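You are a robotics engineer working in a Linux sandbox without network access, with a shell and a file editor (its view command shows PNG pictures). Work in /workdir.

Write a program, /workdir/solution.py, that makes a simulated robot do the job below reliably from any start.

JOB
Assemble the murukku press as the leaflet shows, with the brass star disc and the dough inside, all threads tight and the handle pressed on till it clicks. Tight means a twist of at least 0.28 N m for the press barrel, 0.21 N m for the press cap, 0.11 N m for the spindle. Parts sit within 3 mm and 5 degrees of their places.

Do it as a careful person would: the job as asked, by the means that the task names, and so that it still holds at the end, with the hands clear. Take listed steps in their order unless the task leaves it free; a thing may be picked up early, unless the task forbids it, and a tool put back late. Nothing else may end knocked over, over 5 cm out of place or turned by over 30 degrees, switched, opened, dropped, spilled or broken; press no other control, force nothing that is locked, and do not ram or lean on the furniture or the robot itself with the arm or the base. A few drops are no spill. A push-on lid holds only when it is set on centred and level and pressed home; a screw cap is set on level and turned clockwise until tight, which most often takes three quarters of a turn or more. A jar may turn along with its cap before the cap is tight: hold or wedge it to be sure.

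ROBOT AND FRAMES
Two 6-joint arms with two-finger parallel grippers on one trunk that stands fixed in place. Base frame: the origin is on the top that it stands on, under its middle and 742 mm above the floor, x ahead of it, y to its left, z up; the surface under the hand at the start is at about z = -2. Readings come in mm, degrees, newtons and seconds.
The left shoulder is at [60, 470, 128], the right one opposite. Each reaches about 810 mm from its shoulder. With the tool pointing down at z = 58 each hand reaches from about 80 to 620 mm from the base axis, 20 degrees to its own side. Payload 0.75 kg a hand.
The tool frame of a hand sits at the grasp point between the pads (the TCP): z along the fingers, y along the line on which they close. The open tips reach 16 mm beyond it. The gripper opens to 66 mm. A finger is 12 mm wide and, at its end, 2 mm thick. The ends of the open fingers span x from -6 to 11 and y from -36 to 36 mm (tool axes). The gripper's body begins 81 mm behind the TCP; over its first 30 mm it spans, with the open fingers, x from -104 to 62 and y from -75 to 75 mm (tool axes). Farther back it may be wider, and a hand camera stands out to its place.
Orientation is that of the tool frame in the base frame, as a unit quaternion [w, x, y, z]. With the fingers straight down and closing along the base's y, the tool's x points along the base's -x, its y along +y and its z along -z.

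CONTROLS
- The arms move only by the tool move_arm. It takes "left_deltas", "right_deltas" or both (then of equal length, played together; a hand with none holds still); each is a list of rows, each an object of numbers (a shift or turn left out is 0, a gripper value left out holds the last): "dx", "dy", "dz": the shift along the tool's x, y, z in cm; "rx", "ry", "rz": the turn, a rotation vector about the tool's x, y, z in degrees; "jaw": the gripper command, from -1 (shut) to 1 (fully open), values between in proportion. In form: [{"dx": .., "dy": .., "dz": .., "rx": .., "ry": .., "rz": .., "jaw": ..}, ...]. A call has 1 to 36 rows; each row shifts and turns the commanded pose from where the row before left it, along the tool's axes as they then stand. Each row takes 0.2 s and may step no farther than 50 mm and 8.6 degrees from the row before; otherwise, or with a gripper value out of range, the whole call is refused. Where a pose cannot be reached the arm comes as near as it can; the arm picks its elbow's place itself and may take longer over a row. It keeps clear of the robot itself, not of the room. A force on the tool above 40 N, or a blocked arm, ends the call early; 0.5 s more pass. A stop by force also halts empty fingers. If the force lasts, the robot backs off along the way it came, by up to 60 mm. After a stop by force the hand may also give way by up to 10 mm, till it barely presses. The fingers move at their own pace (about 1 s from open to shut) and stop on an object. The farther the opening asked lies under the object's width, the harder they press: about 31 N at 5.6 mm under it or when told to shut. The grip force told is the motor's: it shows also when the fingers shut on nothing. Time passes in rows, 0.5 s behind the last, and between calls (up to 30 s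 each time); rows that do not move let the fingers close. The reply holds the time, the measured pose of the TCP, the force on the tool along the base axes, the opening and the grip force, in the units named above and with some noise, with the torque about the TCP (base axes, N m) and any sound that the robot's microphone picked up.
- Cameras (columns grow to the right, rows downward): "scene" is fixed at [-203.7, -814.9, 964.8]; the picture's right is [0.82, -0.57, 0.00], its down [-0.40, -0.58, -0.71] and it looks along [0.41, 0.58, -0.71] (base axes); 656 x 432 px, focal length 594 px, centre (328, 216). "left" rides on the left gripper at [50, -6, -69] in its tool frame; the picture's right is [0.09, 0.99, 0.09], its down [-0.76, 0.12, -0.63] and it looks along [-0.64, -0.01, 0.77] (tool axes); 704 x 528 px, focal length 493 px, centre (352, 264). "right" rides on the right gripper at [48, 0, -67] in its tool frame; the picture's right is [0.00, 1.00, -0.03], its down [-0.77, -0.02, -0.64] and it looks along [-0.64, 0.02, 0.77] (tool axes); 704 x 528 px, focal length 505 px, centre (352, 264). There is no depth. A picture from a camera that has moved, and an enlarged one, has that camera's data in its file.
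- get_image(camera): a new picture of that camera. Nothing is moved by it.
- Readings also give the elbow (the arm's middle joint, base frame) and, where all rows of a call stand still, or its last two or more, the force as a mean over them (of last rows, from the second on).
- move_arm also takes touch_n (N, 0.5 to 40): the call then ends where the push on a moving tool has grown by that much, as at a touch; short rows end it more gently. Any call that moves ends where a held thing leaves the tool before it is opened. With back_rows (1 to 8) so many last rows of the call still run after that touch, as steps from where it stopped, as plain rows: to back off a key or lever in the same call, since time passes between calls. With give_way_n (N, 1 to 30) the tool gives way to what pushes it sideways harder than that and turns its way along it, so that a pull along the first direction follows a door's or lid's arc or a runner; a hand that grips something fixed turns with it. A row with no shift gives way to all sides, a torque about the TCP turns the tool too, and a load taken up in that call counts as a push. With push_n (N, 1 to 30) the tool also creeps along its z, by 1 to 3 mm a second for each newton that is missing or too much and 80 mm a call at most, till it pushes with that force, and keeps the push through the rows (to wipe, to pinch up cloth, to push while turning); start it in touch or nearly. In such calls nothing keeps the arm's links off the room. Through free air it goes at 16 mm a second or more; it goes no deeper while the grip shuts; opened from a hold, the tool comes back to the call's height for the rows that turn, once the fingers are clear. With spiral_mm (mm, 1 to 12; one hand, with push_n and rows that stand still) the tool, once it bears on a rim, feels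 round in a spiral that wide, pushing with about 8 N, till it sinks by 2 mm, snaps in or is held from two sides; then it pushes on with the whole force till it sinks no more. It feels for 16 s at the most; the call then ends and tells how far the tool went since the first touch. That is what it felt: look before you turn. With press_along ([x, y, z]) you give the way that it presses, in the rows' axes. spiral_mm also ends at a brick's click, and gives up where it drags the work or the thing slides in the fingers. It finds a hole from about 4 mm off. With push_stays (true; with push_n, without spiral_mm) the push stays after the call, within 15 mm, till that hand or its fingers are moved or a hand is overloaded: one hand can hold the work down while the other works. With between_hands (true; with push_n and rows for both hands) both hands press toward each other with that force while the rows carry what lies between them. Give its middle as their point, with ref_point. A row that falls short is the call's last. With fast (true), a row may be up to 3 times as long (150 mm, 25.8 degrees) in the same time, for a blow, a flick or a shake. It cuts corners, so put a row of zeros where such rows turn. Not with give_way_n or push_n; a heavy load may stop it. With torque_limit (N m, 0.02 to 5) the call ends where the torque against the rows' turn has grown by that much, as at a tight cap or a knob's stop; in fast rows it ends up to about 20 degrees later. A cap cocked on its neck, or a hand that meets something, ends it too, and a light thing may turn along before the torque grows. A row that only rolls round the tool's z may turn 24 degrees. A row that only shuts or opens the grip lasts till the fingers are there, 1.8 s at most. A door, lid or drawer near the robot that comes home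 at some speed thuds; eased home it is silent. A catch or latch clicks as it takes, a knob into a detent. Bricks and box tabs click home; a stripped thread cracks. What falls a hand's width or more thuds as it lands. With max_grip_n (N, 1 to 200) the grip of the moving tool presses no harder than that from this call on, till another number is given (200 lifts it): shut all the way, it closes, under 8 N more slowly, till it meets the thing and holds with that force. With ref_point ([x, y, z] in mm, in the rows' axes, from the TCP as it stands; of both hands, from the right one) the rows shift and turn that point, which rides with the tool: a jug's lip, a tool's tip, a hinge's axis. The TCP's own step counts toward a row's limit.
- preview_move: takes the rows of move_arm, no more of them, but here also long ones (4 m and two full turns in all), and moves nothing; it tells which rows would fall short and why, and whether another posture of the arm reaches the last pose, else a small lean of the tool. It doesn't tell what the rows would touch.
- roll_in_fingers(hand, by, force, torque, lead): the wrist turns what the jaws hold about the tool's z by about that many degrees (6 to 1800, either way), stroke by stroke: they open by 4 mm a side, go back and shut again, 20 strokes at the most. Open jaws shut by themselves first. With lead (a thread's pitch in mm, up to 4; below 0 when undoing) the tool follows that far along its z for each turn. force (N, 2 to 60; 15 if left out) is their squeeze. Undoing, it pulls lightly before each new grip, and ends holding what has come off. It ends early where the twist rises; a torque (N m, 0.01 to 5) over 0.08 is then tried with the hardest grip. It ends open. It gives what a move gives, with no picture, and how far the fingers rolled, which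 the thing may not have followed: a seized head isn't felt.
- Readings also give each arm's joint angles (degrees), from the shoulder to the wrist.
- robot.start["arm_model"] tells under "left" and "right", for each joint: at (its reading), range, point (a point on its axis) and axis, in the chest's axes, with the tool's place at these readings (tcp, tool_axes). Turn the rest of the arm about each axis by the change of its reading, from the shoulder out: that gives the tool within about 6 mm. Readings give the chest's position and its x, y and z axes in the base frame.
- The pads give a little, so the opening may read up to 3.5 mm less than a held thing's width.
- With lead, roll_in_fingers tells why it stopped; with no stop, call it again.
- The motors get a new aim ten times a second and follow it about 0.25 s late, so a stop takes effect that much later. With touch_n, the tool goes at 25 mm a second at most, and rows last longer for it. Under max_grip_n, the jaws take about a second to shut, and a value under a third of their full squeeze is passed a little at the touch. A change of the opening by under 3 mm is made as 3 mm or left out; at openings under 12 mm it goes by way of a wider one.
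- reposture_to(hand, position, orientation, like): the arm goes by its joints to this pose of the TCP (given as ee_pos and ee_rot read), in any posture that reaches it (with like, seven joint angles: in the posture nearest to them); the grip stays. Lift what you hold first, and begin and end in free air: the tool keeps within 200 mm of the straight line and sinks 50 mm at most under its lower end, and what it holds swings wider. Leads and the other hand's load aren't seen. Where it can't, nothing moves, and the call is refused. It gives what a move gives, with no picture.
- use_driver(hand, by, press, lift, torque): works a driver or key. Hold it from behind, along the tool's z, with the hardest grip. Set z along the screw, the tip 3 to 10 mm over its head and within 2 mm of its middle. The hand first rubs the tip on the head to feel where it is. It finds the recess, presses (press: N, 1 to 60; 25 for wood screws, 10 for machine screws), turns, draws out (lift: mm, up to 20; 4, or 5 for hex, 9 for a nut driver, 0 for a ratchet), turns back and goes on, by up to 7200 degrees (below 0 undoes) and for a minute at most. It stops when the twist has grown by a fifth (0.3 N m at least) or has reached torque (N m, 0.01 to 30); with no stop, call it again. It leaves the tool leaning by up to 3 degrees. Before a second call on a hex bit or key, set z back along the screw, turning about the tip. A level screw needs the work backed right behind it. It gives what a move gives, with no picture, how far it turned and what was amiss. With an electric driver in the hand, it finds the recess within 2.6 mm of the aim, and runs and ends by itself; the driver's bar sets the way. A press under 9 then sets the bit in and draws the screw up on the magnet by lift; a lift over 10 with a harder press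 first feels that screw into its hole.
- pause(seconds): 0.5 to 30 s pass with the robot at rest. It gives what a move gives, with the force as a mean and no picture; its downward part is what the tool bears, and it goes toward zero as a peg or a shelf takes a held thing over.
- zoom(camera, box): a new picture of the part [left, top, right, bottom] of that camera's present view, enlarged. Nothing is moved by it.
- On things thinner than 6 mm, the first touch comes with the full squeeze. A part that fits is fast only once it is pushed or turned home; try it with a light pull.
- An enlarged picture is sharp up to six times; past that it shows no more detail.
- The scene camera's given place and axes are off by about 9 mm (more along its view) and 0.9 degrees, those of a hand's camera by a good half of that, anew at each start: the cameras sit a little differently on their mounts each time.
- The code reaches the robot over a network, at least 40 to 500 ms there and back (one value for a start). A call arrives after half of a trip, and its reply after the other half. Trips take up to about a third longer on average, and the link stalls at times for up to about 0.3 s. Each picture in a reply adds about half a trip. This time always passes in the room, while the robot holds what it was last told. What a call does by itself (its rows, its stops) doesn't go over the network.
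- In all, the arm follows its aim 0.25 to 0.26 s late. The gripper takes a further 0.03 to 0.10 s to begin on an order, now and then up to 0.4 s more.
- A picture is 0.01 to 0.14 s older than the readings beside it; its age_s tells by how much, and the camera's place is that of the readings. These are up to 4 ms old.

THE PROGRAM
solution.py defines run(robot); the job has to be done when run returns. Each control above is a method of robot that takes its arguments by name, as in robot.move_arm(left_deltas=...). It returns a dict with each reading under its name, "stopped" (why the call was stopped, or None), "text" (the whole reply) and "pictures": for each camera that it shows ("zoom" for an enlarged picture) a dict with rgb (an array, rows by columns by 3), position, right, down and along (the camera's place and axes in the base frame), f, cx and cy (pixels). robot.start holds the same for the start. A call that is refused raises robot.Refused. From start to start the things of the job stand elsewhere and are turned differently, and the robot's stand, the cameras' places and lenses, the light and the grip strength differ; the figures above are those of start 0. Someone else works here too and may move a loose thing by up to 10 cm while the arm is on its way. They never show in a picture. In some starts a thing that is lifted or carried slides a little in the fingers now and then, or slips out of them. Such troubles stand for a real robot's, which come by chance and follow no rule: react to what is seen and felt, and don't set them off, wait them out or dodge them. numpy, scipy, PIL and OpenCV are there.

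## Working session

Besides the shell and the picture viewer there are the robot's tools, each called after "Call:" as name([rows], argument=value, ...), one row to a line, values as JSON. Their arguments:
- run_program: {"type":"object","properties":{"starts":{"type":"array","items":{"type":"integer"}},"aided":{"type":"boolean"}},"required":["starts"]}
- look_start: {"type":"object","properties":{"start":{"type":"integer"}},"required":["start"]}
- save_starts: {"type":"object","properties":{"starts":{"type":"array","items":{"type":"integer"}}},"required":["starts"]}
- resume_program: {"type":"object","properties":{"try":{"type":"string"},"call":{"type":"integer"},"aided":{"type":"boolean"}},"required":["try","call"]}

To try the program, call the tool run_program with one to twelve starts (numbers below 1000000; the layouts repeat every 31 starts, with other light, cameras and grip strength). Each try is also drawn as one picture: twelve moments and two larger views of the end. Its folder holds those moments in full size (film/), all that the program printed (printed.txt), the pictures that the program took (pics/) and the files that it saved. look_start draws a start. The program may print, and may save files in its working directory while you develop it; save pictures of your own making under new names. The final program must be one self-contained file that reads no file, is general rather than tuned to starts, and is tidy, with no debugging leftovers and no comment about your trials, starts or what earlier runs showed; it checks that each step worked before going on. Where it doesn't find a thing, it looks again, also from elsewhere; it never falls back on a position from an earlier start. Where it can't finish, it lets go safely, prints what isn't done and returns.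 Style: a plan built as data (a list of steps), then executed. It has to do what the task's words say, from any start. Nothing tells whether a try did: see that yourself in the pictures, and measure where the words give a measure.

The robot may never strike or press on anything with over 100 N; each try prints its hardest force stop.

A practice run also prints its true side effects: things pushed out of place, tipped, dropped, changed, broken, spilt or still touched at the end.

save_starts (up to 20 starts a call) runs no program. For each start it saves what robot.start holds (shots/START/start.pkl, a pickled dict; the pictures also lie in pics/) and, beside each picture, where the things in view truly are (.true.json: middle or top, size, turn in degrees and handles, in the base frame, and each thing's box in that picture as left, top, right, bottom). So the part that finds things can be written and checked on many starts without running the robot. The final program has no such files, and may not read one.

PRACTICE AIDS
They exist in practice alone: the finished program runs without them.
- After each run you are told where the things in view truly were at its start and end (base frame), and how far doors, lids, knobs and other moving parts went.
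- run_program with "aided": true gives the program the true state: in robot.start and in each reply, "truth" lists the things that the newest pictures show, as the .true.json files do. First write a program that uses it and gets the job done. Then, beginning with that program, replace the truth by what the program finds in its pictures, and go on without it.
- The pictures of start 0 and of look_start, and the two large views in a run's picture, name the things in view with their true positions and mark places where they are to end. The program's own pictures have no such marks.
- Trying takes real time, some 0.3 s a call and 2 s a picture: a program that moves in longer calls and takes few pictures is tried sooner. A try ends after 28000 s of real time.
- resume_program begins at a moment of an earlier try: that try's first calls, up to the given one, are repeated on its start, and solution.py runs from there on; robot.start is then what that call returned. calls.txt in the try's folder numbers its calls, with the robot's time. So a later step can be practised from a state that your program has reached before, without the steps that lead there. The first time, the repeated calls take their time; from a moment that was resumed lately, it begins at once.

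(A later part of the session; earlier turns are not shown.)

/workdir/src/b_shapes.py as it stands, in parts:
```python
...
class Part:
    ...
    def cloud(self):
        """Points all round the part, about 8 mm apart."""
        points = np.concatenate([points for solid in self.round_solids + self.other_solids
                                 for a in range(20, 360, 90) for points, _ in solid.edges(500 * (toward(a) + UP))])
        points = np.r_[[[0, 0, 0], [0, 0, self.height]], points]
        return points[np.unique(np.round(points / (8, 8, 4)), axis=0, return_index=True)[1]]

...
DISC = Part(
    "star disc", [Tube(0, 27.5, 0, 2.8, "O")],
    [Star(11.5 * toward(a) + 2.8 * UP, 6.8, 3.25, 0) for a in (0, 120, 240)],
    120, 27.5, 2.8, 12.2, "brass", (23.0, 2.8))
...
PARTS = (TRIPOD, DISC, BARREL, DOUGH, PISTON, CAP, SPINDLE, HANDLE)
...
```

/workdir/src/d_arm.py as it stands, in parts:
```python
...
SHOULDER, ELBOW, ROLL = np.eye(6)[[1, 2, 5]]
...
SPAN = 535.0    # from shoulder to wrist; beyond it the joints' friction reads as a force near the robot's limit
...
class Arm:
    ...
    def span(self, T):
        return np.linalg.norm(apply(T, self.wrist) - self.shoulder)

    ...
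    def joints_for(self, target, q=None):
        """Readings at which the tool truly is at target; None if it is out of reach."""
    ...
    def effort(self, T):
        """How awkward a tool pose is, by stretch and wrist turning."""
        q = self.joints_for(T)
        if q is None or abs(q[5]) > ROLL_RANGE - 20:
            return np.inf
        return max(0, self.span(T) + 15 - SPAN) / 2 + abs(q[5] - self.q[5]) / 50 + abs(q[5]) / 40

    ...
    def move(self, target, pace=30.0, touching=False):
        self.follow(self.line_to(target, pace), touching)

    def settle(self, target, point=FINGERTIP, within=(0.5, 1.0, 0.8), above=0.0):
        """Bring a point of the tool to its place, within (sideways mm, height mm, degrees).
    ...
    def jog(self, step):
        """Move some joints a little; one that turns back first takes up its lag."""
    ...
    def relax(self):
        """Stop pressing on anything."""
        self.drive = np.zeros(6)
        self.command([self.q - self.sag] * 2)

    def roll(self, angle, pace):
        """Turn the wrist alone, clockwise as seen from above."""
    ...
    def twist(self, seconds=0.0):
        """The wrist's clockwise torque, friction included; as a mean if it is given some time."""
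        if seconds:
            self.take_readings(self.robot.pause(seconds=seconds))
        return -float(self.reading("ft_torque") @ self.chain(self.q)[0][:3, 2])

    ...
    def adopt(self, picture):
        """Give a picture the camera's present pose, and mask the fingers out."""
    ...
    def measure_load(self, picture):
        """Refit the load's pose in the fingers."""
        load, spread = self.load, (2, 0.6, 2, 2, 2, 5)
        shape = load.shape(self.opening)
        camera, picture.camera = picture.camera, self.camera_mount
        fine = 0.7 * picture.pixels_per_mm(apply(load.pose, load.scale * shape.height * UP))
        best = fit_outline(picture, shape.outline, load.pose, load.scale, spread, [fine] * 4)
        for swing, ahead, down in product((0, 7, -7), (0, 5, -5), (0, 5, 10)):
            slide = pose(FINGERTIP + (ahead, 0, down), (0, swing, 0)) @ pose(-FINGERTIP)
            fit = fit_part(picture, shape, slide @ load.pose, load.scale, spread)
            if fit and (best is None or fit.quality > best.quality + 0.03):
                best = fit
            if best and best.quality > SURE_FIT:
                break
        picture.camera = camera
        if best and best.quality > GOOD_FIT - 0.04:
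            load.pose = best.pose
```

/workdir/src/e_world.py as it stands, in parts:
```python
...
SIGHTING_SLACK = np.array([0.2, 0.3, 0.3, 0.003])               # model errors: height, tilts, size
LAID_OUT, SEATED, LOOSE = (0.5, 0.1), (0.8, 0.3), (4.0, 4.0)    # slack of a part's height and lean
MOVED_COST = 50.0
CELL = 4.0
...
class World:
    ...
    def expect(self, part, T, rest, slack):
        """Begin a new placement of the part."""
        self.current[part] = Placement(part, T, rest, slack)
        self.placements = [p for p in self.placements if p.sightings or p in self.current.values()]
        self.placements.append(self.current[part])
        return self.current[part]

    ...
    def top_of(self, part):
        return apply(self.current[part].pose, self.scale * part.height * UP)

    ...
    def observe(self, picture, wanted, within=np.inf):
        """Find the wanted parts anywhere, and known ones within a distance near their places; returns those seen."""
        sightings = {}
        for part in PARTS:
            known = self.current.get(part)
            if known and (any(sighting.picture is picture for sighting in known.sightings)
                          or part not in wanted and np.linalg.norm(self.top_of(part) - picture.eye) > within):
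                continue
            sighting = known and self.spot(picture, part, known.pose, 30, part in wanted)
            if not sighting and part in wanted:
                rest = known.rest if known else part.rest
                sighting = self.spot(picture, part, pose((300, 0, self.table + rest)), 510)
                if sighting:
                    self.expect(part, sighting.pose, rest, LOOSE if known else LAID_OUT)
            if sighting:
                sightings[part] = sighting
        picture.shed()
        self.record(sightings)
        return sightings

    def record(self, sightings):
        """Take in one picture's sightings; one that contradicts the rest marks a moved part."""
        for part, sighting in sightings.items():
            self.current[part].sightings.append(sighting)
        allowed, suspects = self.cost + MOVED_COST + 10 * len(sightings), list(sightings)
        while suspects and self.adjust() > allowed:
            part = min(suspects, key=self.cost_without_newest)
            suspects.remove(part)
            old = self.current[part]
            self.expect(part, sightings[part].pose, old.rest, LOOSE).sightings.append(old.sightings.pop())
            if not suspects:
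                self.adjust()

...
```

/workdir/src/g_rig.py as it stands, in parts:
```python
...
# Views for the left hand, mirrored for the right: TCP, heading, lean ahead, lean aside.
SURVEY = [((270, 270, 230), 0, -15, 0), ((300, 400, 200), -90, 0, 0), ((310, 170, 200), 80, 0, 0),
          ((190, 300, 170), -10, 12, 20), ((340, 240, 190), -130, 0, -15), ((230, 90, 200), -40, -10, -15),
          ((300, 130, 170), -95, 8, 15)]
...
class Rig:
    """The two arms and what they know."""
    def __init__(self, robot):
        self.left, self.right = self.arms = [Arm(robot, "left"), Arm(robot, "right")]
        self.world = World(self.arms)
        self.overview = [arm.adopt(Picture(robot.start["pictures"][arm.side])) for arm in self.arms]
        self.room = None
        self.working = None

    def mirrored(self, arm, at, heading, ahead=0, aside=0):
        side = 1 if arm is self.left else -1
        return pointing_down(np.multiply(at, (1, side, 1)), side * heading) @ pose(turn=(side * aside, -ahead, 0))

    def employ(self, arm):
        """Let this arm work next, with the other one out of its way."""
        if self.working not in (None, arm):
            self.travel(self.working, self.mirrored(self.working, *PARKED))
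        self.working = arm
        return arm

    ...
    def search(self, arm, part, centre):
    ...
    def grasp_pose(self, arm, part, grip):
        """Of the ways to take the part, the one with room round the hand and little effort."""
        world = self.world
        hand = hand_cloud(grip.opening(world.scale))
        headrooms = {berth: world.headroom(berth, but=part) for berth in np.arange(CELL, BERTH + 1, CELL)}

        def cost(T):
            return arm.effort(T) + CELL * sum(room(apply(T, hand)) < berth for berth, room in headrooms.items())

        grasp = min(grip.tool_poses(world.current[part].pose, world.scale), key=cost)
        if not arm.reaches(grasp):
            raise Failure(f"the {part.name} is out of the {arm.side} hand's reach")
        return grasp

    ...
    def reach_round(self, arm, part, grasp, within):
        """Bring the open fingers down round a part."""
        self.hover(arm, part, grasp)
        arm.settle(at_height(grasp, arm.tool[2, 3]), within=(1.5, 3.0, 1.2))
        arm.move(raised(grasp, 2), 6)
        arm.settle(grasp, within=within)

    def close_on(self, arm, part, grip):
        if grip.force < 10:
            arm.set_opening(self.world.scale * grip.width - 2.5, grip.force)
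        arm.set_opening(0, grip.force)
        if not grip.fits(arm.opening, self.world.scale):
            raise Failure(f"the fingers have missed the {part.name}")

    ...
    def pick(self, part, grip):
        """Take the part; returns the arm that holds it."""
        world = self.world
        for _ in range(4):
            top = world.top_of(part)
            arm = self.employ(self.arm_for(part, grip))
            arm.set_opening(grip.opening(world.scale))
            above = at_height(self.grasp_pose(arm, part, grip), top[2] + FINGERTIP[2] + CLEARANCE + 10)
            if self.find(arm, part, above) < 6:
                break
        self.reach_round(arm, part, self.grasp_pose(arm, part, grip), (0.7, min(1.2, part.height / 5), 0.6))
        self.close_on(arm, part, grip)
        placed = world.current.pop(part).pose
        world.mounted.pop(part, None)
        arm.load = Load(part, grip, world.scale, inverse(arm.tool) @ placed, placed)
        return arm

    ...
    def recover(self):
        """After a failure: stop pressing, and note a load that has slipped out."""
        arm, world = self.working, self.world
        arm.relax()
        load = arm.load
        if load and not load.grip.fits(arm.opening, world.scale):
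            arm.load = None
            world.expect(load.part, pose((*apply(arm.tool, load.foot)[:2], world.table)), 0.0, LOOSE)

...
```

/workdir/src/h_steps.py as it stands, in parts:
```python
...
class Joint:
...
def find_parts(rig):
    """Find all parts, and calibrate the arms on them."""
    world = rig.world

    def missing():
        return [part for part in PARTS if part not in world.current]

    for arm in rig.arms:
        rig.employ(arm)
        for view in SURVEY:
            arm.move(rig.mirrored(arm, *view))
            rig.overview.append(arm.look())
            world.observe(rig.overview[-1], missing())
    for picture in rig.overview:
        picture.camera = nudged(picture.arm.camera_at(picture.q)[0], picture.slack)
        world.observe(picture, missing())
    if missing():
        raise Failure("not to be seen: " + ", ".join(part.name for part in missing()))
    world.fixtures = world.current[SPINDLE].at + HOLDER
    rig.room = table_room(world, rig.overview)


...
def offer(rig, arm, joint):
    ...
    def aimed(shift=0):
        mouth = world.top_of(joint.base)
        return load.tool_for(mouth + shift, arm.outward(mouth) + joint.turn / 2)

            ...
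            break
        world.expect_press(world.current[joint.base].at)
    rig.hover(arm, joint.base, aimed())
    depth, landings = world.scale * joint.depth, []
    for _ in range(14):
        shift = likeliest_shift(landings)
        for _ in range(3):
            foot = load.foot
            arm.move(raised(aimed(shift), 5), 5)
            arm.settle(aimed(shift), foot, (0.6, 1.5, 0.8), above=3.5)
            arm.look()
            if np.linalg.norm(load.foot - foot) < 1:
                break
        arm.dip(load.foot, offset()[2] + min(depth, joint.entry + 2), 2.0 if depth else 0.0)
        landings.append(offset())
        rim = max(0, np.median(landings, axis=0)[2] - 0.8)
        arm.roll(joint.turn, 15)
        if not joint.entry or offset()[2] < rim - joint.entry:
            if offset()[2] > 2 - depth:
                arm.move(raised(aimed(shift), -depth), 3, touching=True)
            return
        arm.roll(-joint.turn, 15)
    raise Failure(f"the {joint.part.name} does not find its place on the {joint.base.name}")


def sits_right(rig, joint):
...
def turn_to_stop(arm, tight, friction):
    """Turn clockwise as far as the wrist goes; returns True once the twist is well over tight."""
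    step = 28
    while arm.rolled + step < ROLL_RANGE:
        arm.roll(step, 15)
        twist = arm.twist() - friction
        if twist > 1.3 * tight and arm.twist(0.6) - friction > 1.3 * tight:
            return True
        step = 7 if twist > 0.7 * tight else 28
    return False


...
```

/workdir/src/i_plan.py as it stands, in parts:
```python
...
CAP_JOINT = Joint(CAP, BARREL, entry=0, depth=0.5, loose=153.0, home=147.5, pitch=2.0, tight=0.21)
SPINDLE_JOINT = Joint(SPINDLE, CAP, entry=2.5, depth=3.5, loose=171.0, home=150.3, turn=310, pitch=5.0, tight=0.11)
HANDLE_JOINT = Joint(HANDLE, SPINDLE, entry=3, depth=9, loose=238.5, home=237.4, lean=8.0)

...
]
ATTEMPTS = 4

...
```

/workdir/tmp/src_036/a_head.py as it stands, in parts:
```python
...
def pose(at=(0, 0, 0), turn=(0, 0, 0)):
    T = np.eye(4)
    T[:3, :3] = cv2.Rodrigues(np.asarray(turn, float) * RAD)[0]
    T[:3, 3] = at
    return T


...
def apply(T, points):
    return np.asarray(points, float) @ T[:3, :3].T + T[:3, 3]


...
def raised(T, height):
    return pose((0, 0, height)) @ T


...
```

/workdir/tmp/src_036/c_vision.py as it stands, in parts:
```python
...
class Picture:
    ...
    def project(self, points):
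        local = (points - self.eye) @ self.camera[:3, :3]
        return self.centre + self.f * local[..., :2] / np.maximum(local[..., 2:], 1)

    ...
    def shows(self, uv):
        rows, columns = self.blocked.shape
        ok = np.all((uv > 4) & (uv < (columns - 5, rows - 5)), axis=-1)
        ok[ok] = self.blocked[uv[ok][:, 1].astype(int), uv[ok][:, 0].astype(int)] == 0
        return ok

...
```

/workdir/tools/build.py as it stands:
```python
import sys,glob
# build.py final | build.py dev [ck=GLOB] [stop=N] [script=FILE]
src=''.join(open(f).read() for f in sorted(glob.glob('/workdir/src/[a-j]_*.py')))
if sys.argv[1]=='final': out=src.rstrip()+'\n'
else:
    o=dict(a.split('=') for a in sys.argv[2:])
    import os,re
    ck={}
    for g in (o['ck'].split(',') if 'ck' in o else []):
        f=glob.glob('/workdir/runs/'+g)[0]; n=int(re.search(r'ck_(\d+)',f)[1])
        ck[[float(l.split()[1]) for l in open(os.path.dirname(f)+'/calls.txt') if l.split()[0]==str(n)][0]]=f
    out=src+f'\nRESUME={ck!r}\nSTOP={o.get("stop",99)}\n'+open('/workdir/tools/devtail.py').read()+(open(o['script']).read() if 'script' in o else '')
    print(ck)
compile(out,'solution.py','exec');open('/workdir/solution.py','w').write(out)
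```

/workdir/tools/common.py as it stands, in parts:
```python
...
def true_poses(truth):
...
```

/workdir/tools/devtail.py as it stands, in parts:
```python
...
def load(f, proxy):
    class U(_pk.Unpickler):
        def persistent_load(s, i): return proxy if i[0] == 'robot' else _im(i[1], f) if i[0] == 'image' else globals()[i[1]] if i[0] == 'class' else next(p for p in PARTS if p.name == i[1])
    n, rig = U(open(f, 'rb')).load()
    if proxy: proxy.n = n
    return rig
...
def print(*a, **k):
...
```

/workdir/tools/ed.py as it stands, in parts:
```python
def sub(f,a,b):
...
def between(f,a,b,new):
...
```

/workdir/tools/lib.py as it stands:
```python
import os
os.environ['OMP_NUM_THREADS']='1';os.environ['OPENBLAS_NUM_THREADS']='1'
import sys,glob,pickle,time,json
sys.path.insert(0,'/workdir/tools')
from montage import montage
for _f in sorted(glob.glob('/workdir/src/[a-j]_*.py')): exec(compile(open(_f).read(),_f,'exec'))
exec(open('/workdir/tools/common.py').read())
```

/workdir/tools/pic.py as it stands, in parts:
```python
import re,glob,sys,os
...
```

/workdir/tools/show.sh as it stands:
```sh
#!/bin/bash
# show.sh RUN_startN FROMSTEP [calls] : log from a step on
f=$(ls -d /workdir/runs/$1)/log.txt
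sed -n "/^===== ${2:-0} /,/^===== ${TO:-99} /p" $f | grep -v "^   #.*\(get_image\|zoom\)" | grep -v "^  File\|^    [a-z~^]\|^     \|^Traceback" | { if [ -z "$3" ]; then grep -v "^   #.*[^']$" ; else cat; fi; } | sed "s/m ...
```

```bash
cd /workdir && cat > tools/cover.py <<'EOF'
exec(open('/workdir/tools/lib.py').read())
P=[]
for s in range(40):
    T={}
    for c in ['scene','left','right']:
        try:
            for t in json.load(open(f'shots/{s}/pics/000_{c}.true.json'))['things']: T[t['name']]=t
        except FileNotFoundError: pass
    TP=true_poses(list(T.values()))
    for p in TP: P.append((s,p,TP[p]))
for p in PARTS:
    a=np.array([T[:3,3] for s,q,T in P if q is p]); print(p.name,len(a),a.min(0),a.max(0))
st=pickle.load(open('shots/13/start.pkl','rb'))
R=type('R',(),dict(start=st)); rig=Rig(R)
def count(views):
    pics=[]
    for arm,ov in zip(rig.arms,rig.overview):
        for v in views:
            T=rig.mirrored(arm,*v); q=arm.joints_for(T)
            if q is None: print('unreach',v); continue
            q0=arm.q; arm.q=q; pics.append(arm.adopt(copy(ov))); arm.q=q0
    out=[]
    for s,p,T in P:
        pts=apply(T,p.cloud[p.cloud[:,2]>(p.height-16)])
        n=[np.mean(pic.shows(pic.project(pts)))>0.9 and np.linalg.norm(pic.eye-T[:3,3])<420 for pic in pics]
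        out.append((sum(n),s,p.name,T[:2,3].round()))
    return sorted(out,key=lambda o:o[0])
if __name__=='__main__':
    for o in count(SURVEY)[:25]: print(o)
EOF
python tools/cover.py; python tools/layouts.py
```

```text
tripod 40 [ 191.97 -104.01  -10.  ] [420.98 100.26  -1.  ]
star disc 40 [108. 109.   3.] [353. 327.  11.]
barrel 40 [246. 123.  -5.] [471. 342.   3.]
dough 40 [204. 248.  -5.] [471. 410.   3.]
piston 39 [ 151. -340.   -5.] [ 291. -154.    4.]
cap 40 [ 318. -353.   -5.] [ 454. -175.    4.]
spindle 40 [ 317. -410.   -5.] [ 471. -285.    4.]
handle 39 [ 220. -422.   -5.] [ 339. -264.    4.]
(np.int64(0), 6, 'star disc', array([108., 168.]))
(np.int64(0), 7, 'handle', array([ 220., -323.]))
(np.int64(0), 8, 'handle', array([ 233., -275.]))
(np.int64(0), 12, 'handle', array([ 225., -264.]))
(np.int64(0), 13, 'star disc', array([166., 196.]))
(np.int64(0), 18, 'star disc', array([116., 183.]))
(np.int64(0), 18, 'dough', array([204., 312.]))
(np.int64(0), 19, 'star disc', array([188., 195.]))
(np.int64(0), 21, 'star disc', array([139., 171.]))
(np.int64(0), 29, 'barrel', array([434., 123.]))
(np.int64(0), 30, 'star disc', array([172., 153.]))
(np.int64(0), 37, 'star disc', array([108., 168.]))
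(np.int64(0), 38, 'handle', array([ 220., -323.]))
(np.int64(0), 39, 'handle', array([ 233., -275.]))
(np.int64(1), 1, 'handle', array([ 325., -392.]))
(np.int64(1), 5, 'star disc', array([210., 192.]))
(np.int64(1), 7, 'barrel', array([440., 154.]))
(np.int64(1), 7, 'piston', array([ 151., -238.]))
(np.int64(1), 8, 'dough', array([471., 410.]))
(np.int64(1), 9, 'star disc', array([197., 200.]))
(np.int64(1), 13, 'dough', array([239., 350.]))
(np.int64(1), 15, 'handle', array([ 294., -395.]))
(np.int64(1), 16, 'star disc', array([212., 238.]))
(np.int64(1), 17, 'star disc', array([172., 233.]))
(np.int64(1), 18, 'barrel', array([260., 198.]))
8 [('napkin', [250.0, -510.0, 15.0])]
```

View /workdir/tmp/m.png

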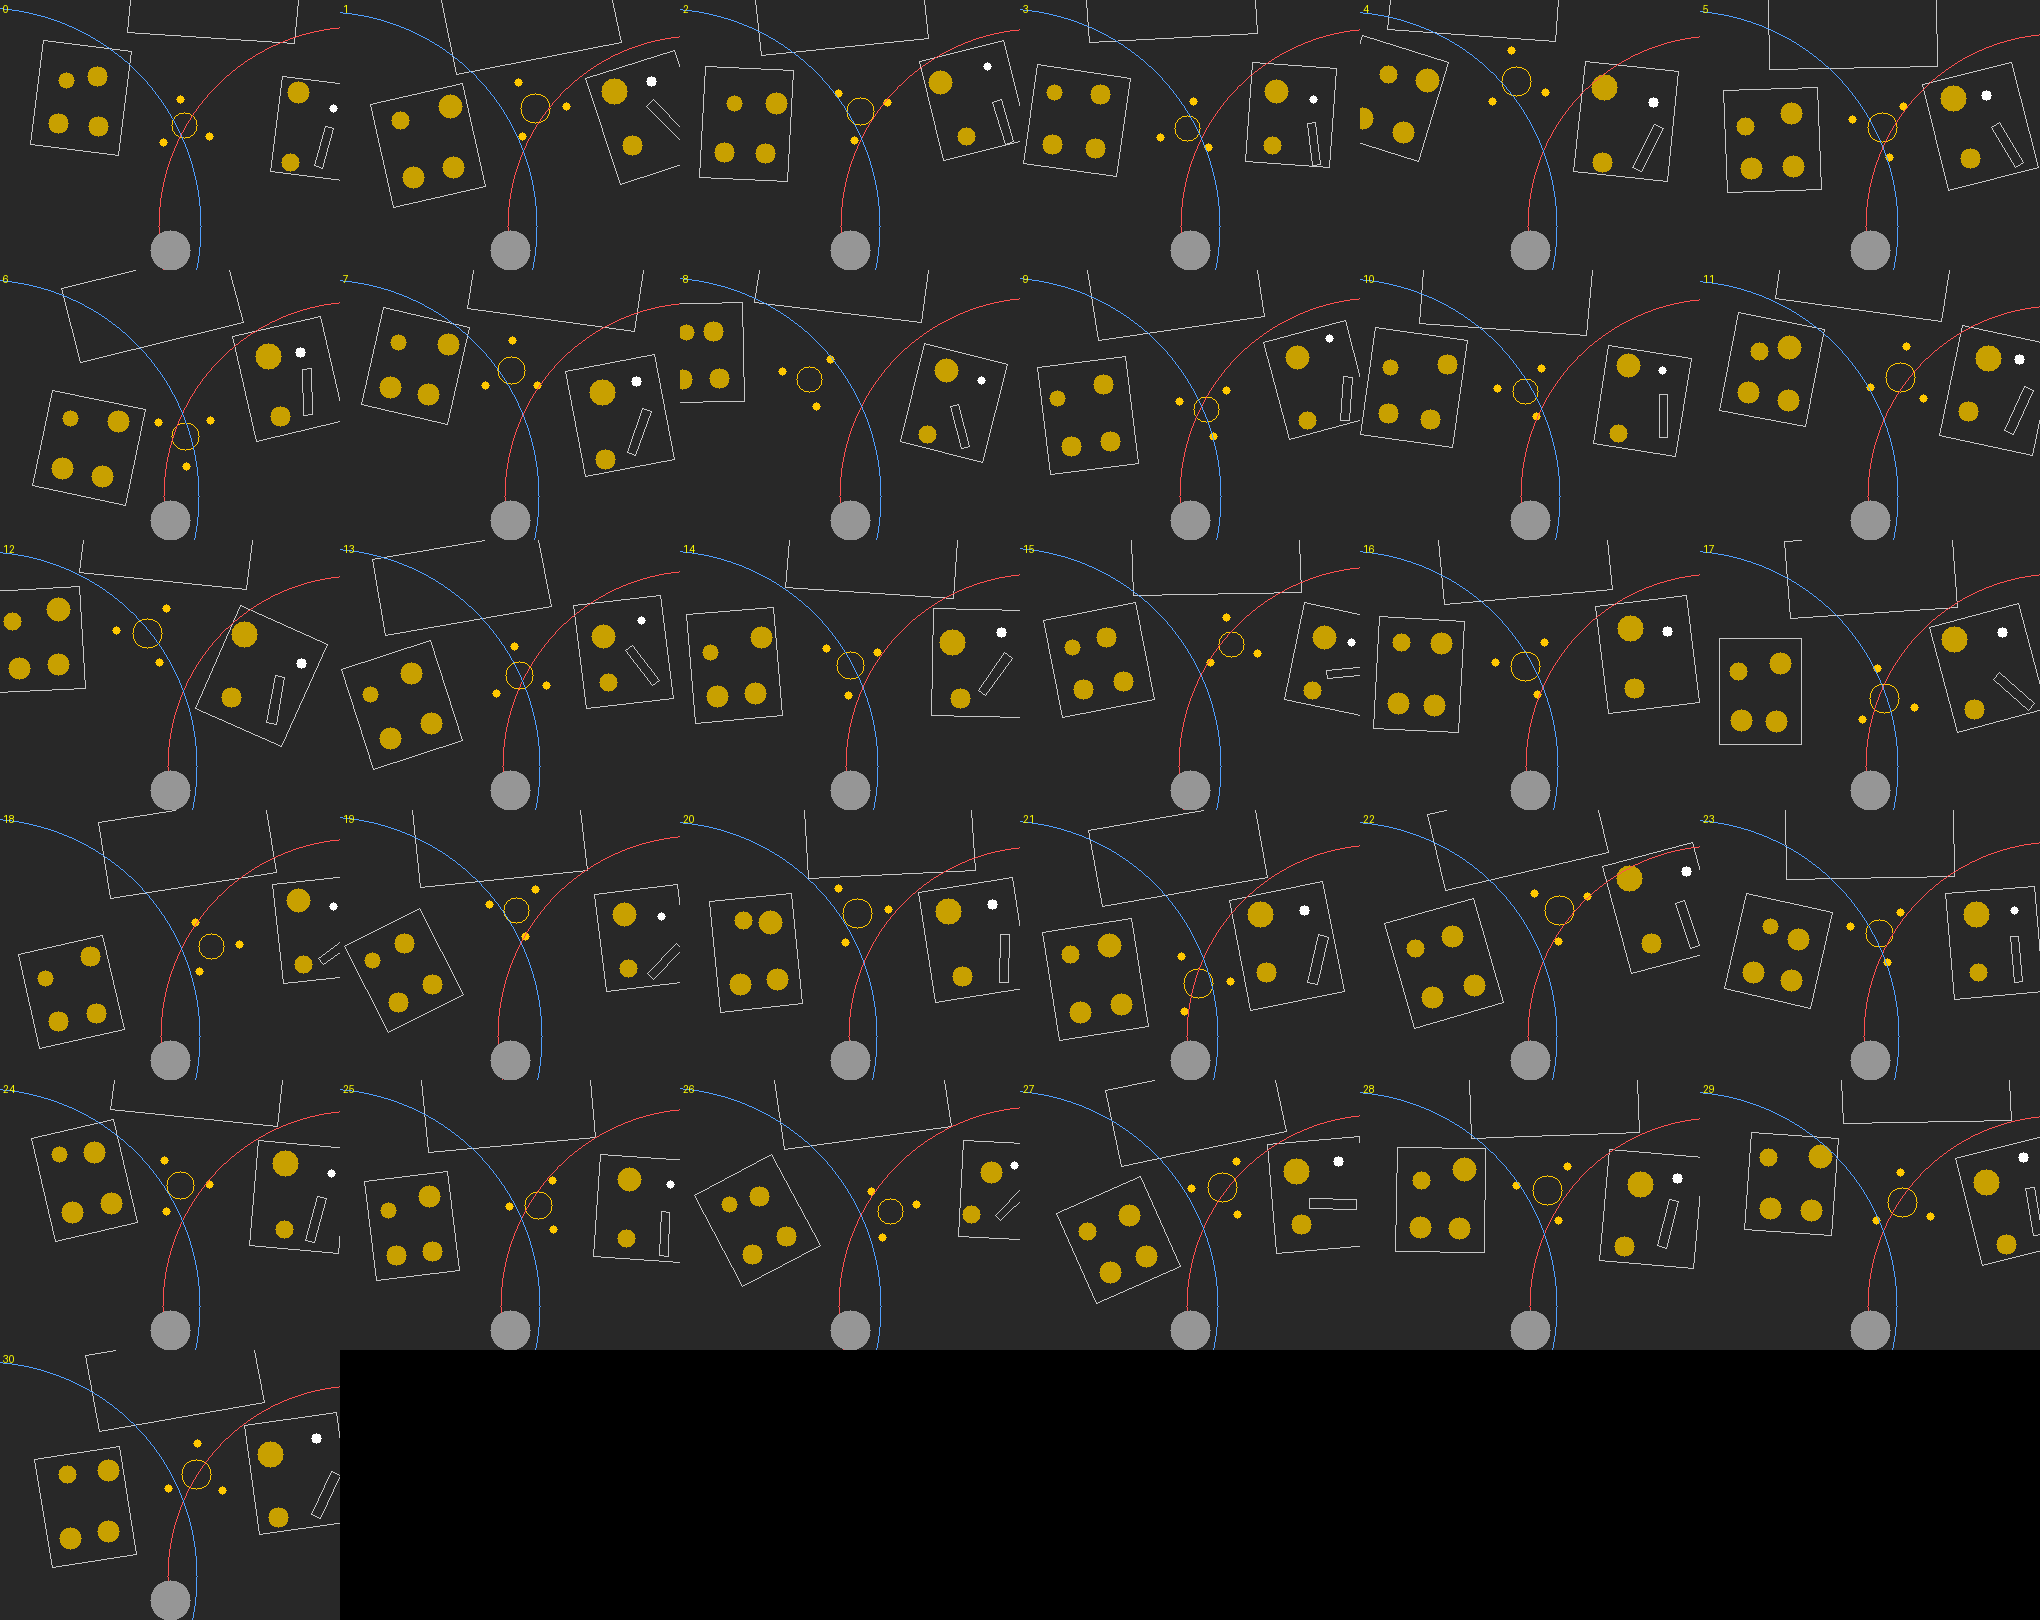

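```bash
cd /workdir && cat > tmp/cv.py <<'EOF'
__name__='x'
exec(open('/workdir/tools/cover.py').read())
# augment: swap discs (noodle disc place), shifts
rng=np.random.default_rng(0)
P0=list(P)
for s,p,T in P0:
    for k in range(2): P.append((s,p,pose((*rng.uniform(-30,30,2),0))@T))
    if p is DISC: P.append((s,p,pose((0,100,0))@T))
PT=[apply(T,p.cloud[p.cloud[:,2]>(p.height-16)][::2]) for s,p,T in P]
def vec(v):
    n=np.zeros(len(P))
    for arm,ov in zip(rig.arms,rig.overview):
        T=rig.mirrored(arm,*v); q=arm.joints_for(T)
        if q is None or arm.span(T)>SPAN: return None
        q0=arm.q; arm.q=q; pic=arm.adopt(copy(ov)); arm.q=q0
        n+=[np.linalg.norm(pic.eye-T[:3,3])<400 and np.mean(pic.shows(pic.project(pts)))>0.9 for (s,p,T),pts in zip(P,PT)]
    return n
base=[vec(v) for v in SURVEY]; print([b is None for b in base])
cur=sum(b for b in base if b is not None)
C={}
for v in product([(x,y,200) for x in (100,160,220,280,340) for y in (140,200,260,320,380)],(-135,-90,-45,0,45,90),(0,-15),(0,)):
    if np.hypot(*v[0][:2])<200 or np.hypot(v[0][0]-60,v[0][1]-470)<170: continue
    n=vec(v)
    if n is not None: C[v]=n
print(len(C),np.bincount(cur.astype(int)))
for k in range(4):
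    v=min(C,key=lambda v:(0.25**(cur+C[v])).sum()); cur=cur+C[v]; print(v,np.bincount(cur.astype(int)))
EOF
time python tmp/cv.py
```

```text
tripod 40 [ 191.97 -104.01  -10.  ] [420.98 100.26  -1.  ]
star disc 40 [108. 109.   3.] [353. 327.  11.]
barrel 40 [246. 123.  -5.] [471. 342.   3.]
dough 40 [204. 248.  -5.] [471. 410.   3.]
piston 39 [ 151. -340.   -5.] [ 291. -154.    4.]
cap 40 [ 318. -353.   -5.] [ 454. -175.    4.]
spindle 40 [ 317. -410.   -5.] [ 471. -285.    4.]
handle 39 [ 220. -422.   -5.] [ 339. -264.    4.]
[False, False, False, False, False, True, False]
249 [128  92 206 257 250  61]
((220, 380, 200), -90, -15, 0) [ 64 101 194 244 201 139  51]
((280, 200, 200), -45, 0, 0) [ 23 121 185 261 151 175  64  14]
((280, 380, 200), 0, 0, 0) [  6 119 152 211 239 164  83  15   5]
((280, 320, 200), -135, -15, 0) [  2  63 169 207 192 131 161  57  12]
real	0m8.950s
user	0m8.740s
sys	0m0.184s
```

```bash
cd /workdir && cat > tmp/e1.py <<'EOF'
exec(open('/workdir/tools/ed.py').read())
# survey
between('src/g_rig.py','SURVEY = [','PARKED','''SURVEY = [((270, 270, 230), 0, -15, 0), ((280, 380, 200), 0, 0, 0), ((300, 400, 200), -90, 0, 0),
          ((220, 380, 200), -90, -15, 0), ((280, 200, 200), -45, 0, 0), ((310, 170, 200), 80, 0, 0),
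          ((190, 300, 170), -10, 12, 20), ((340, 240, 190), -130, 0, -15), ((230, 90, 200), -40, -10, -15),
          ((300, 130, 170), -95, 8, 15)]
''')
sub('src/h_steps.py','''        world.observe(picture, missing())
    if missing():''','''        world.observe(picture, missing())
    for arm in rig.arms:
        for part in missing():
            with suppress(Failure):
                rig.search(rig.employ(arm), part, rig.mirrored(arm, *SURVEY[0])[:3, 3])
    if missing():''')
# offer
sub('src/h_steps.py','''            arm.move(raised(aimed(shift), 5), 5)
            arm.settle(aimed(shift), foot, (0.6, 1.5, 0.8), above=3.5)
''','''            arm.move(raised(aimed(shift), 8), 5)
            arm.settle(aimed(shift), foot, (0.6, 2.0, 0.8), above=6.0)
''')
sub('src/h_steps.py','''        arm.roll(-joint.turn, 15)
''','''        arm.roll(-joint.turn, 15)
        arm.relax()
        arm.jog(-SHOULDER)
''')
sub('src/d_arm.py','product((0, 7, -7), (0, 5, -5), (0, 5, 10))','product((0, 7, -7, 14, -14, 21, -21), (0, 5, -5), (0, 5, 10))')
# heights
sub('src/i_plan.py','loose=171.0, home=150.3, turn=310, pitch=5.0, tight=0.11)','loose=170.5, home=150.3, play=3.0,\n                      turn=310, pitch=5.0, tight=0.11)')
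sub('src/i_plan.py','loose=238.5, home=237.4, lean=8.0','loose=236.5, home=235.3, play=4.0, lean=8.0')
sub('src/h_steps.py','''        if twist > 1.3 * tight and arm.twist(0.6) - friction > 1.3 * tight:''','''        if twist > 1.3 * tight and (twist > 1.3 * tight + 0.1 or arm.twist(0.6) - friction > 1.3 * tight):''')
# fallen parts
sub('src/e_world.py','''LAID_OUT, SEATED, LOOSE = (0.5, 0.1), (0.8, 0.3), (4.0, 4.0)    # slack of a part's height and lean''','''LAID_OUT, SEATED, LOOSE, ASKEW = (0.5, 0.1), (0.8, 0.3), (4, 4), (15, 20)   # slack of a part's height and lean''')
sub('src/e_world.py','rest, LOOSE if known else LAID_OUT)','rest, max(LOOSE, known.slack) if known else LAID_OUT)')
sub('src/e_world.py','''            self.expect(part, sightings[part].pose, old.rest, LOOSE).sightings.append(old.sightings.pop())''','''            new = self.expect(part, sightings[part].pose, old.rest, max(LOOSE, old.slack))
            new.sightings.append(old.sightings.pop())''')
sub('src/g_rig.py','world.table)), 0.0, LOOSE)','world.table)), 0.0, ASKEW)')
EOF
python tmp/e1.py; W=170 TO=3 tools/show.sh 040_start7 2 | head -60
```

```text
===== 2 lay the star disc into the ring
 seen tripod:0.91/1.0 | cost 108.9 s 1.031 table -5.3 new [] .5s
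 seen star disc:1.00/1.0 | cost 110.2 s 1.031 table -5.0 new [] .3s
 settled 1 calls, miss [-.27 .28 -.95 -.05 -.2 -.19]
 settled 2 calls, miss [0.58 .3 .18 -.02 .2 -.49]
!! lay the star disc into the ring: stopped in row 8 (left hand): the held thing left the tool; the commanded pose is now the measured one
 seen | cost 110.2 s 1.031 table -5.0 new [] .9s
 MISSED star disc 63
== checkpoint miss 63 real 145 s
 seen star disc:0.86/1.0 | cost 123.7 s 1.031 table -5.0 new ['star disc'] 1.0s
 seen star disc:0.99/1.0 | cost 126.1 s 1.030 table -5.0 new [] .3s
 settled 0 calls, miss [-.62 -.08 -.01 .16 -.03 .32]
 settled 2 calls, miss [2.5 -3.82 10.83 -1.16 -.68 -.74]
!! lay the star disc into the ring: the fingers have missed the star disc
 seen star disc:0.98/1.0 | cost 147.5 s 1.031 table -5.2 new [] .4s
 settled 0 calls, miss [-1.23 .56 -.04 .68 .59 -.06]
 MOVED star disc [283.0, 160.0, 6.0] [286.0, 156.0, 6.0] 12
 MOVED press barrel [442.0, 152.0, 43.0] [445.0, 150.0, 43.0] 0
 MOVED disc tray [388.0, 235.0, 1.0] [390.0, 232.0, 1.0] 0
 MOVED noodle disc [333.0, 298.0, 9.0] [335.0, 295.0, 9.0] 0
 settled 2 calls, miss [2.75 -2.81 11.01 -1.29 -1.15 -.01]
!! lay the star disc into the ring: the fingers have missed the star disc
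 seen star disc:0.99/1.0 | cost 161.7 s 1.031 table -5.1 new ['star disc'] .7s
 seen star disc:0.97/1.0 | cost 161.7 s 1.031 table -5.1 new [] .4s
 settled 0 calls, miss [0.05 -.95 .01 -.08 .19 .09]
 settled 3 calls, miss [2.67 -3.42 10.61 -1.05 -.98 -.83]
!! lay the star disc into the ring: the fingers have missed the star disc
!! Not done: lay the star disc into the ring
GIVE UP
 MOVED star disc [290.0, 151.0, 6.0] [291.0, 156.0, 6.0] 12
 MOVED dough roll [451.0, 273.0, 29.0] [454.0, 274.0, 29.0] 0
 MOVED noodle disc [338.0, 290.0, 9.0] [341.0, 294.0, 9.0] 0
```

```bash
cd /workdir && W=170 TO=4 tools/show.sh 040_start11 3 | head -60; ls runs/040_start7/*.pkl runs/040_start11/*.pkl
```

```text
===== 3 set the barrel into the ring
 seen tripod:0.92/0.9 star disc:0.99/0.8 | cost 128.0 s 1.079 table -6.5 new [] .6s
 seen barrel:0.97/1.0 dough:0.89/0.7 | cost 130.3 s 1.079 table -6.6 new [] .3s
 settled 0 calls, miss [-.2 -.42 .03 -.48 -.37 -.22]
 settled 5 calls, miss [-.37 -.29 .44 .1 -.12 -.29]
 LOAD barrel foot [25.16 -.02 80.21] lean [-19.13 .05] moved [-.59 -.38 -.06] q .99 .99 2 vs truth (([1.42, 2.55, .47]), 1)
 seen tripod:0.91/0.8 | cost 131.7 s 1.079 table -6.6 new [] .5s
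 LOAD barrel foot [25.19 -.06 80.2 ] lean [-19.14 .08] moved [0.02 -.04 -.01] q .97 .97 2 vs truth (([2.04, 1.34, 1.17]), 2)
 settled 3 calls, miss [-.31 -.42 4.72 .01 .05 .18]
 LOAD barrel foot [25.24 .19 80.34] lean [-19.13 -.1 ] moved [0.05 .25 .14] q .95 .95 2 vs truth (([1.54, 1.52, .35]), 0)
 DIP 6.7 [0.25 -.93 -4.4 ]
 LANDED [0.18 -1.32 .16] next [0. .]
 settled 7 calls, miss [0.41 -.81 3.99 .29 .1 .07]
 LOAD barrel foot [26.35 .5 80.02] lean [-20.02 -.33] moved [1.11 .31 -.33] q .96 .97 2 vs truth (([2.27, 1.36, .71]), 1)
 settled 11 calls, miss [0.07 -.01 3.22 -.01 .14 -.43]
 LOAD barrel foot [30. .34 79.13] lean [-22.71 -.19] moved [3.65 -.16 -.89] q .64 .96 2 vs truth (([1.6 , 1.47, 1.51]), 3)
 settled 2 calls, miss [0.3 -.49 4.38 -.11 -. .29]
 LOAD barrel foot [30. .34 79.13] lean [-22.71 -.19] moved [0. . .] q .47 .72 28 vs truth (([3.01, -3.49, 4.17]), 10)
 DIP 6.5 [-.64 .58 -5.9 ]
 MOVED press barrel [142.0, -81.0, 122.0] [142.0, -86.0, 120.0] 16
 seen barrel:0.93/1.0 | cost 139.0 s 1.079 table -6.6 new [] .8s
 INSPECT barrel proud 1.31 tilt 9.7 [142.48 -81.16 75.13] moved [-2.23 3.92] vs truth (([1.98, -2.16, 8.52]), 16) tripod yaw 31.0
!! set the barrel into the ring: the barrel does not sit right
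 seen barrel:0.95/1.0 | cost 151.9 s 1.079 table -6.6 new [] 1.2s
 seen barrel:0.97/1.0 | cost 166.8 s 1.079 table -6.6 new [] 1.4s
 INSPECT barrel proud 1.20 tilt 14.0 [143.32 -74.27 75.02] moved [-1.39 10.81] vs truth (([2.46, 1.49, 7.75]), 16) tripod yaw 31.0
 seen barrel:0.98/0.8 | cost 168.2 s 1.079 table -6.6 new [] 9.4s
 MISSED tripod 139
== checkpoint miss 139 real 289 s
 seen tripod:0.86/0.7 | cost 170.0 s 1.079 table -6.7 new [] 1.6s
 seen tripod:0.82/0.7 barrel:0.99/1.0 | cost 171.0 s 1.079 table -6.7 new [] 1.4s
 settled 0 calls, miss [0.19 .43 .05 .39 -.01 -.22]
 MOVED press barrel [142.0, -86.0, 120.0] [147.0, -88.0, 120.0] 17
!! set the barrel into the ring: stopped in row 2 (right hand): the force on the tool passed its limit at 40 N (the readings are from after the stop); the commanded pose 
 seen barrel:0.92/0.9 | cost 181.2 s 1.079 table -6.7 new [] 1.3s
 INSPECT barrel proud .13 tilt 12.3 [143.01 -75.29 73.88] moved [-.83 5.67] vs truth (([2.63, 2.38, 6.89]), 14) tripod yaw 31.0
 seen barrel:0.94/0.8 | cost 197.3 s 1.080 table -6.7 new [] 9.7s
 MISSED tripod 153
== checkpoint miss 153 real 329 s
 seen tripod:0.87/1.0 barrel:0.92/0.9 | cost 205.6 s 1.080 table -6.7 new [] .6s
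 seen tripod:0.81/0.8 barrel:0.95/1.0 | cost 210.3 s 1.080 table -6.6 new [] 1.5s
 settled 0 calls, miss [-.21 -.82 -.01 -.09 .23 .1 ]
!! set the barrel into the ring: stopped in row 2 (right hand): the force on the tool passed its limit at 40 N (the readings are from after the stop); the commanded pose 
 MOVED press barrel [147.0, -85.0, 120.0] [144.0, -86.0, 120.0] 15
 seen barrel:0.93/0.9 | cost 224.1 s 1.080 table -6.6 new [] 1.7s
 INSPECT barrel proud 1.62 tilt 14.6 [138.01 -76.27 75.42] moved [-5.87 4.6 ] vs truth (([2.25, 2.83, 9.04]), 15) tripod yaw 31.0
 seen tripod:0.81/0.7 barrel:0.97/0.8 | cost 226.3 s 1.080 table -6.6 new [] 8.6s
 seen tripod:0.85/0.9 barrel:0.90/1.0 | cost 230.4 s 1.079 table -6.6 new [] .7s
 settled 0 calls, miss [-.63 -. . .07 -.1 -.03]
 MOVED press barrel [144.0, -86.0, 120.0] [152.0, -83.0, 121.0] 22
!! set the barrel into the ring: stopped in row 2 (right hand): the force on the tool passed its limit at 40 N (the readings are from after the stop); the commanded pose 
!! Not done: set the barrel into the ring
GIVE UP
 MOVED press barrel [151.0, -84.0, 121.0] [145.0, -84.0, 120.0] 15
runs/040_start11/ck_0029_s0.pkl
runs/040_start11/ck_0045_s1.pkl
runs/040_start11/ck_0075_s2.pkl
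runs/040_start11/ck_0139_miss.pkl
runs/040_start11/ck_0153_miss.pkl
runs/040_start7/ck_0029_s0.pkl
runs/040_start7/ck_0045_s1.pkl
runs/040_start7/ck_0063_miss.pkl
```

```bash
cd /workdir && ls runs/040_start7/ov* | tail -8; W=200 TO=3 tools/show.sh 040_start7 2 c | sed -n 8,34p; python tools/pic.py 2 1 None 040_start7:67,69,75,87
```

```text
runs/040_start7/ov_0048_obs.jpg
runs/040_start7/ov_0051_obs.jpg
runs/040_start7/ov_0063_obs.jpg
runs/040_start7/ov_0065_obs.jpg
runs/040_start7/ov_0068_obs.jpg
runs/040_start7/ov_0078_obs.jpg
runs/040_start7/ov_0088_obs.jpg
runs/040_start7/ov_0091_obs.jpg
 #52 t149 mv 6} p[317.0, 208.0, 42.9] F[-10.2, 9.3, -.4] M[-.38, -.26, .02] o66.0 g0.1 
 #54 t151 mv 2} p[315.4, 209.1, 42.0] F[9.0, -8.1, -2.7] M[-.11, -.04, .01] o66.0 g0.0 
 settled 1 calls, miss [-.27 .28 -.95 -.05 -.2 -.19]
 #55 t153 mv 6} p[315.0, 208.1, 23.2] F[1.7, -2.2, 6.3] M[0.26, .4, .04] o66.0 g0.0 
 #56 t154 mv 2} p[317.0, 206.9, 23.6] F[-9.6, 8.7, 2.0] M[0.05, -.06, -.04] o66.0 g0.1 
 #57 t155 mv 2} p[316.1, 208.9, 21.5] F[1.1, -1.9, 5.9] M[0.24, .18, .0] o66.0 g0.0 
 settled 2 calls, miss [0.58 .3 .18 -.02 .2 -.49]
 #58 t157 mv 2, 'max_grip_n': 200.0} p[315.7, 208.7, 21.0] F[-1.9, .2, 2.7] M[-.27, -.33, -.02] o55.1 g33.2 
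 #59 t161 mv 24} p[246.4, 120.8, 40.1] F[-.9, 2.3, -2.6] M[-.37, -.1, .04] o0.0 g25.2 STOP:stopped in row 8 (left hand): the held thing left the tool; the commanded pose is now the measured one ['stop
!! lay the star disc into the ring: stopped in row 8 (left hand): the held thing left the tool; the commanded pose is now the measured one
 #60 t162 mv 2} p[246.4, 120.8, 40.1] F[-4.3, 5.5, -2.0] M[-.43, -.19, .07] o0.0 g26.3 
 #61 t164 mv 2, 'max_grip_n': 200.0} p[247.2, 121.2, 40.3] F[-1.2, 3.1, -1.8] M[-.11, -.14, -.04] o66.0 g0.0 
 #62 t167 mv 4} p[237.6, 138.9, 38.0] F[8.5, -13.8, -3.0] M[0.38, .31, .01] o66.0 g0.1 
 seen | cost 110.2 s 1.031 table -5.0 new [] .9s
 MISSED star disc 63
== checkpoint miss 63 real 145 s
 #64 t173 mv 21} p[196.2, 221.4, 165.0] F[5.6, -11.4, .0] M[-.36, -.33, .0] o66.0 g0.0 
 seen star disc:0.86/1.0 | cost 123.7 s 1.031 table -5.0 new ['star disc'] 1.0s
 #66 t176 mv 2, 'max_grip_n': 200.0} p[196.2, 221.4, 165.1] F[5.8, -11.8, -.9] M[-.38, -.31, .01] o66.0 g0.1 
 #67 t181 mv 19} p[266.6, 178.1, 46.4] F[-.3, -2.2, 7.1] M[0.42, .25, -.16] o66.0 g0.0 
 seen star disc:0.99/1.0 | cost 126.1 s 1.030 table -5.0 new [] .3s
 #69 t184 mv 5} p[281.3, 168.6, 45.1] F[-9.2, 9.2, -.2] M[-.26, -.34, .03] o66.0 g0.0 
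 settled 0 calls, miss [-.62 -.08 -.01 .16 -.03 .32]
 #71 t186 mv 7} p[283.2, 165.5, 28.7] F[-2.6, 3.6, 23.9] M[0.99, .07, .18] o65.8 g0.1 
 #72 t188 mv 2} p[283.8, 165.1, 28.5] F[-7.0, 7.5, 30.9] M[1.07, .0, .24] o65.3 g0.1 
 #73 t189 mv 2} p[283.7, 164.7, 28.5] F[-6.7, 5.8, 10.7] M[0.73, -.07, .12] o65.8 g0.0 
 settled 2 calls, miss [2.5 -3.82 10.83 -1.16 -.68 -.74]Traceback (most recent call last):
  File "/workdir/tools/pic.py", line 15, in <module>
    ims=[np.array(Image.open(pic(r,n)).convert('RGB').crop(crop) if crop else Image.open(pic(r,n)).convert('RGB')) for r,n in L]
                                                                                         ~~~^^^^^
  File "/workdir/tools/pic.py", line 7, in pic
    return fs[len(fs)-len(calls)+calls.index(n)]
                                 ~~~~~~~~~~~^^^
ValueError: 67 is not in list
```

```bash
cd /workdir && python tools/pic.py 2 0.8 None 040_start7:65,68,70,78
```

```text
(no output)
```

View /workdir/tmp/m.png

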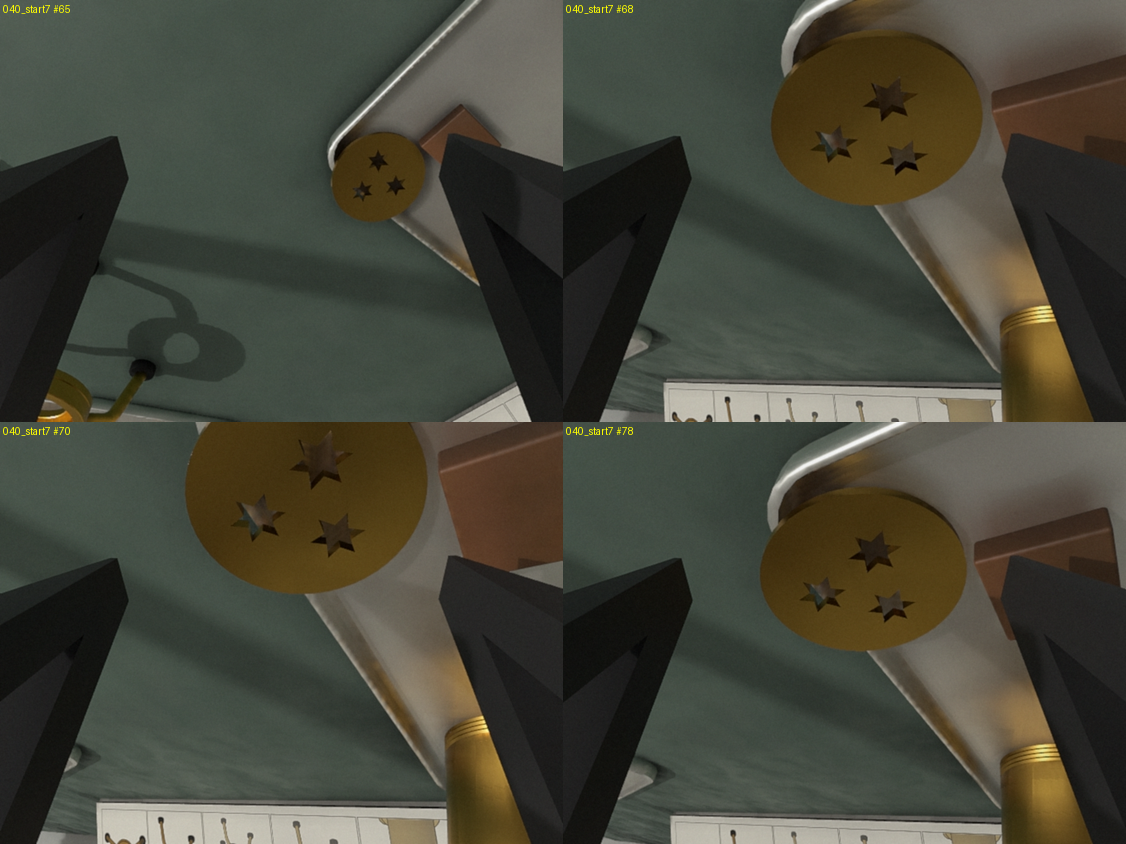

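```bash
cd /workdir && cat > tmp/e2.py <<'EOF'
exec(open('/workdir/tools/ed.py').read())
sub('src/g_rig.py','''        self.working = None

''','''        self.working = None
        self.failed_grasps = []

''')
sub('src/g_rig.py','''        """Of the ways to take the part, the one with room round the hand and little effort."""''','''        """Of the ways to take the part, an untried one with level jaws, room round the hand and little effort."""''')
sub('src/g_rig.py','''            return arm.effort(T) + CELL * sum(room(apply(T, hand)) < berth for berth, room in headrooms.items())
''','''            cramp = CELL * sum(room(apply(T, hand)) < berth for berth, room in headrooms.items())
            tried = sum((T[:3, 1] @ failed[:3, 1]) ** 8 for failed in self.failed_grasps)
            return arm.effort(T) + cramp + 150 * abs(T[2, 1]) + 30 * tried
''')
sub('src/g_rig.py','''        world = self.world
        for _ in range(4):
            top = world.top_of(part)
''','''        world = self.world
        if part in world.mounted:
            world.current[part].slack = ASKEW
        for _ in range(4):
            top = world.top_of(part)
''')
sub('src/g_rig.py','''        self.reach_round(arm, part, self.grasp_pose(arm, part, grip), (0.7, min(1.2, part.height / 5), 0.6))
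        self.close_on(arm, part, grip)
''','''        grasp = self.grasp_pose(arm, part, grip)
        self.failed_grasps.append(grasp)
        self.reach_round(arm, part, grasp, (0.7, min(1.2, part.height / 5), 0.6))
        self.close_on(arm, part, grip)
        self.failed_grasps.clear()
''')
sub('src/i_plan.py','ATTEMPTS = 4','ATTEMPTS = 6')
EOF
python tmp/e2.py; python tools/build.py dev
```

```text
{}
```

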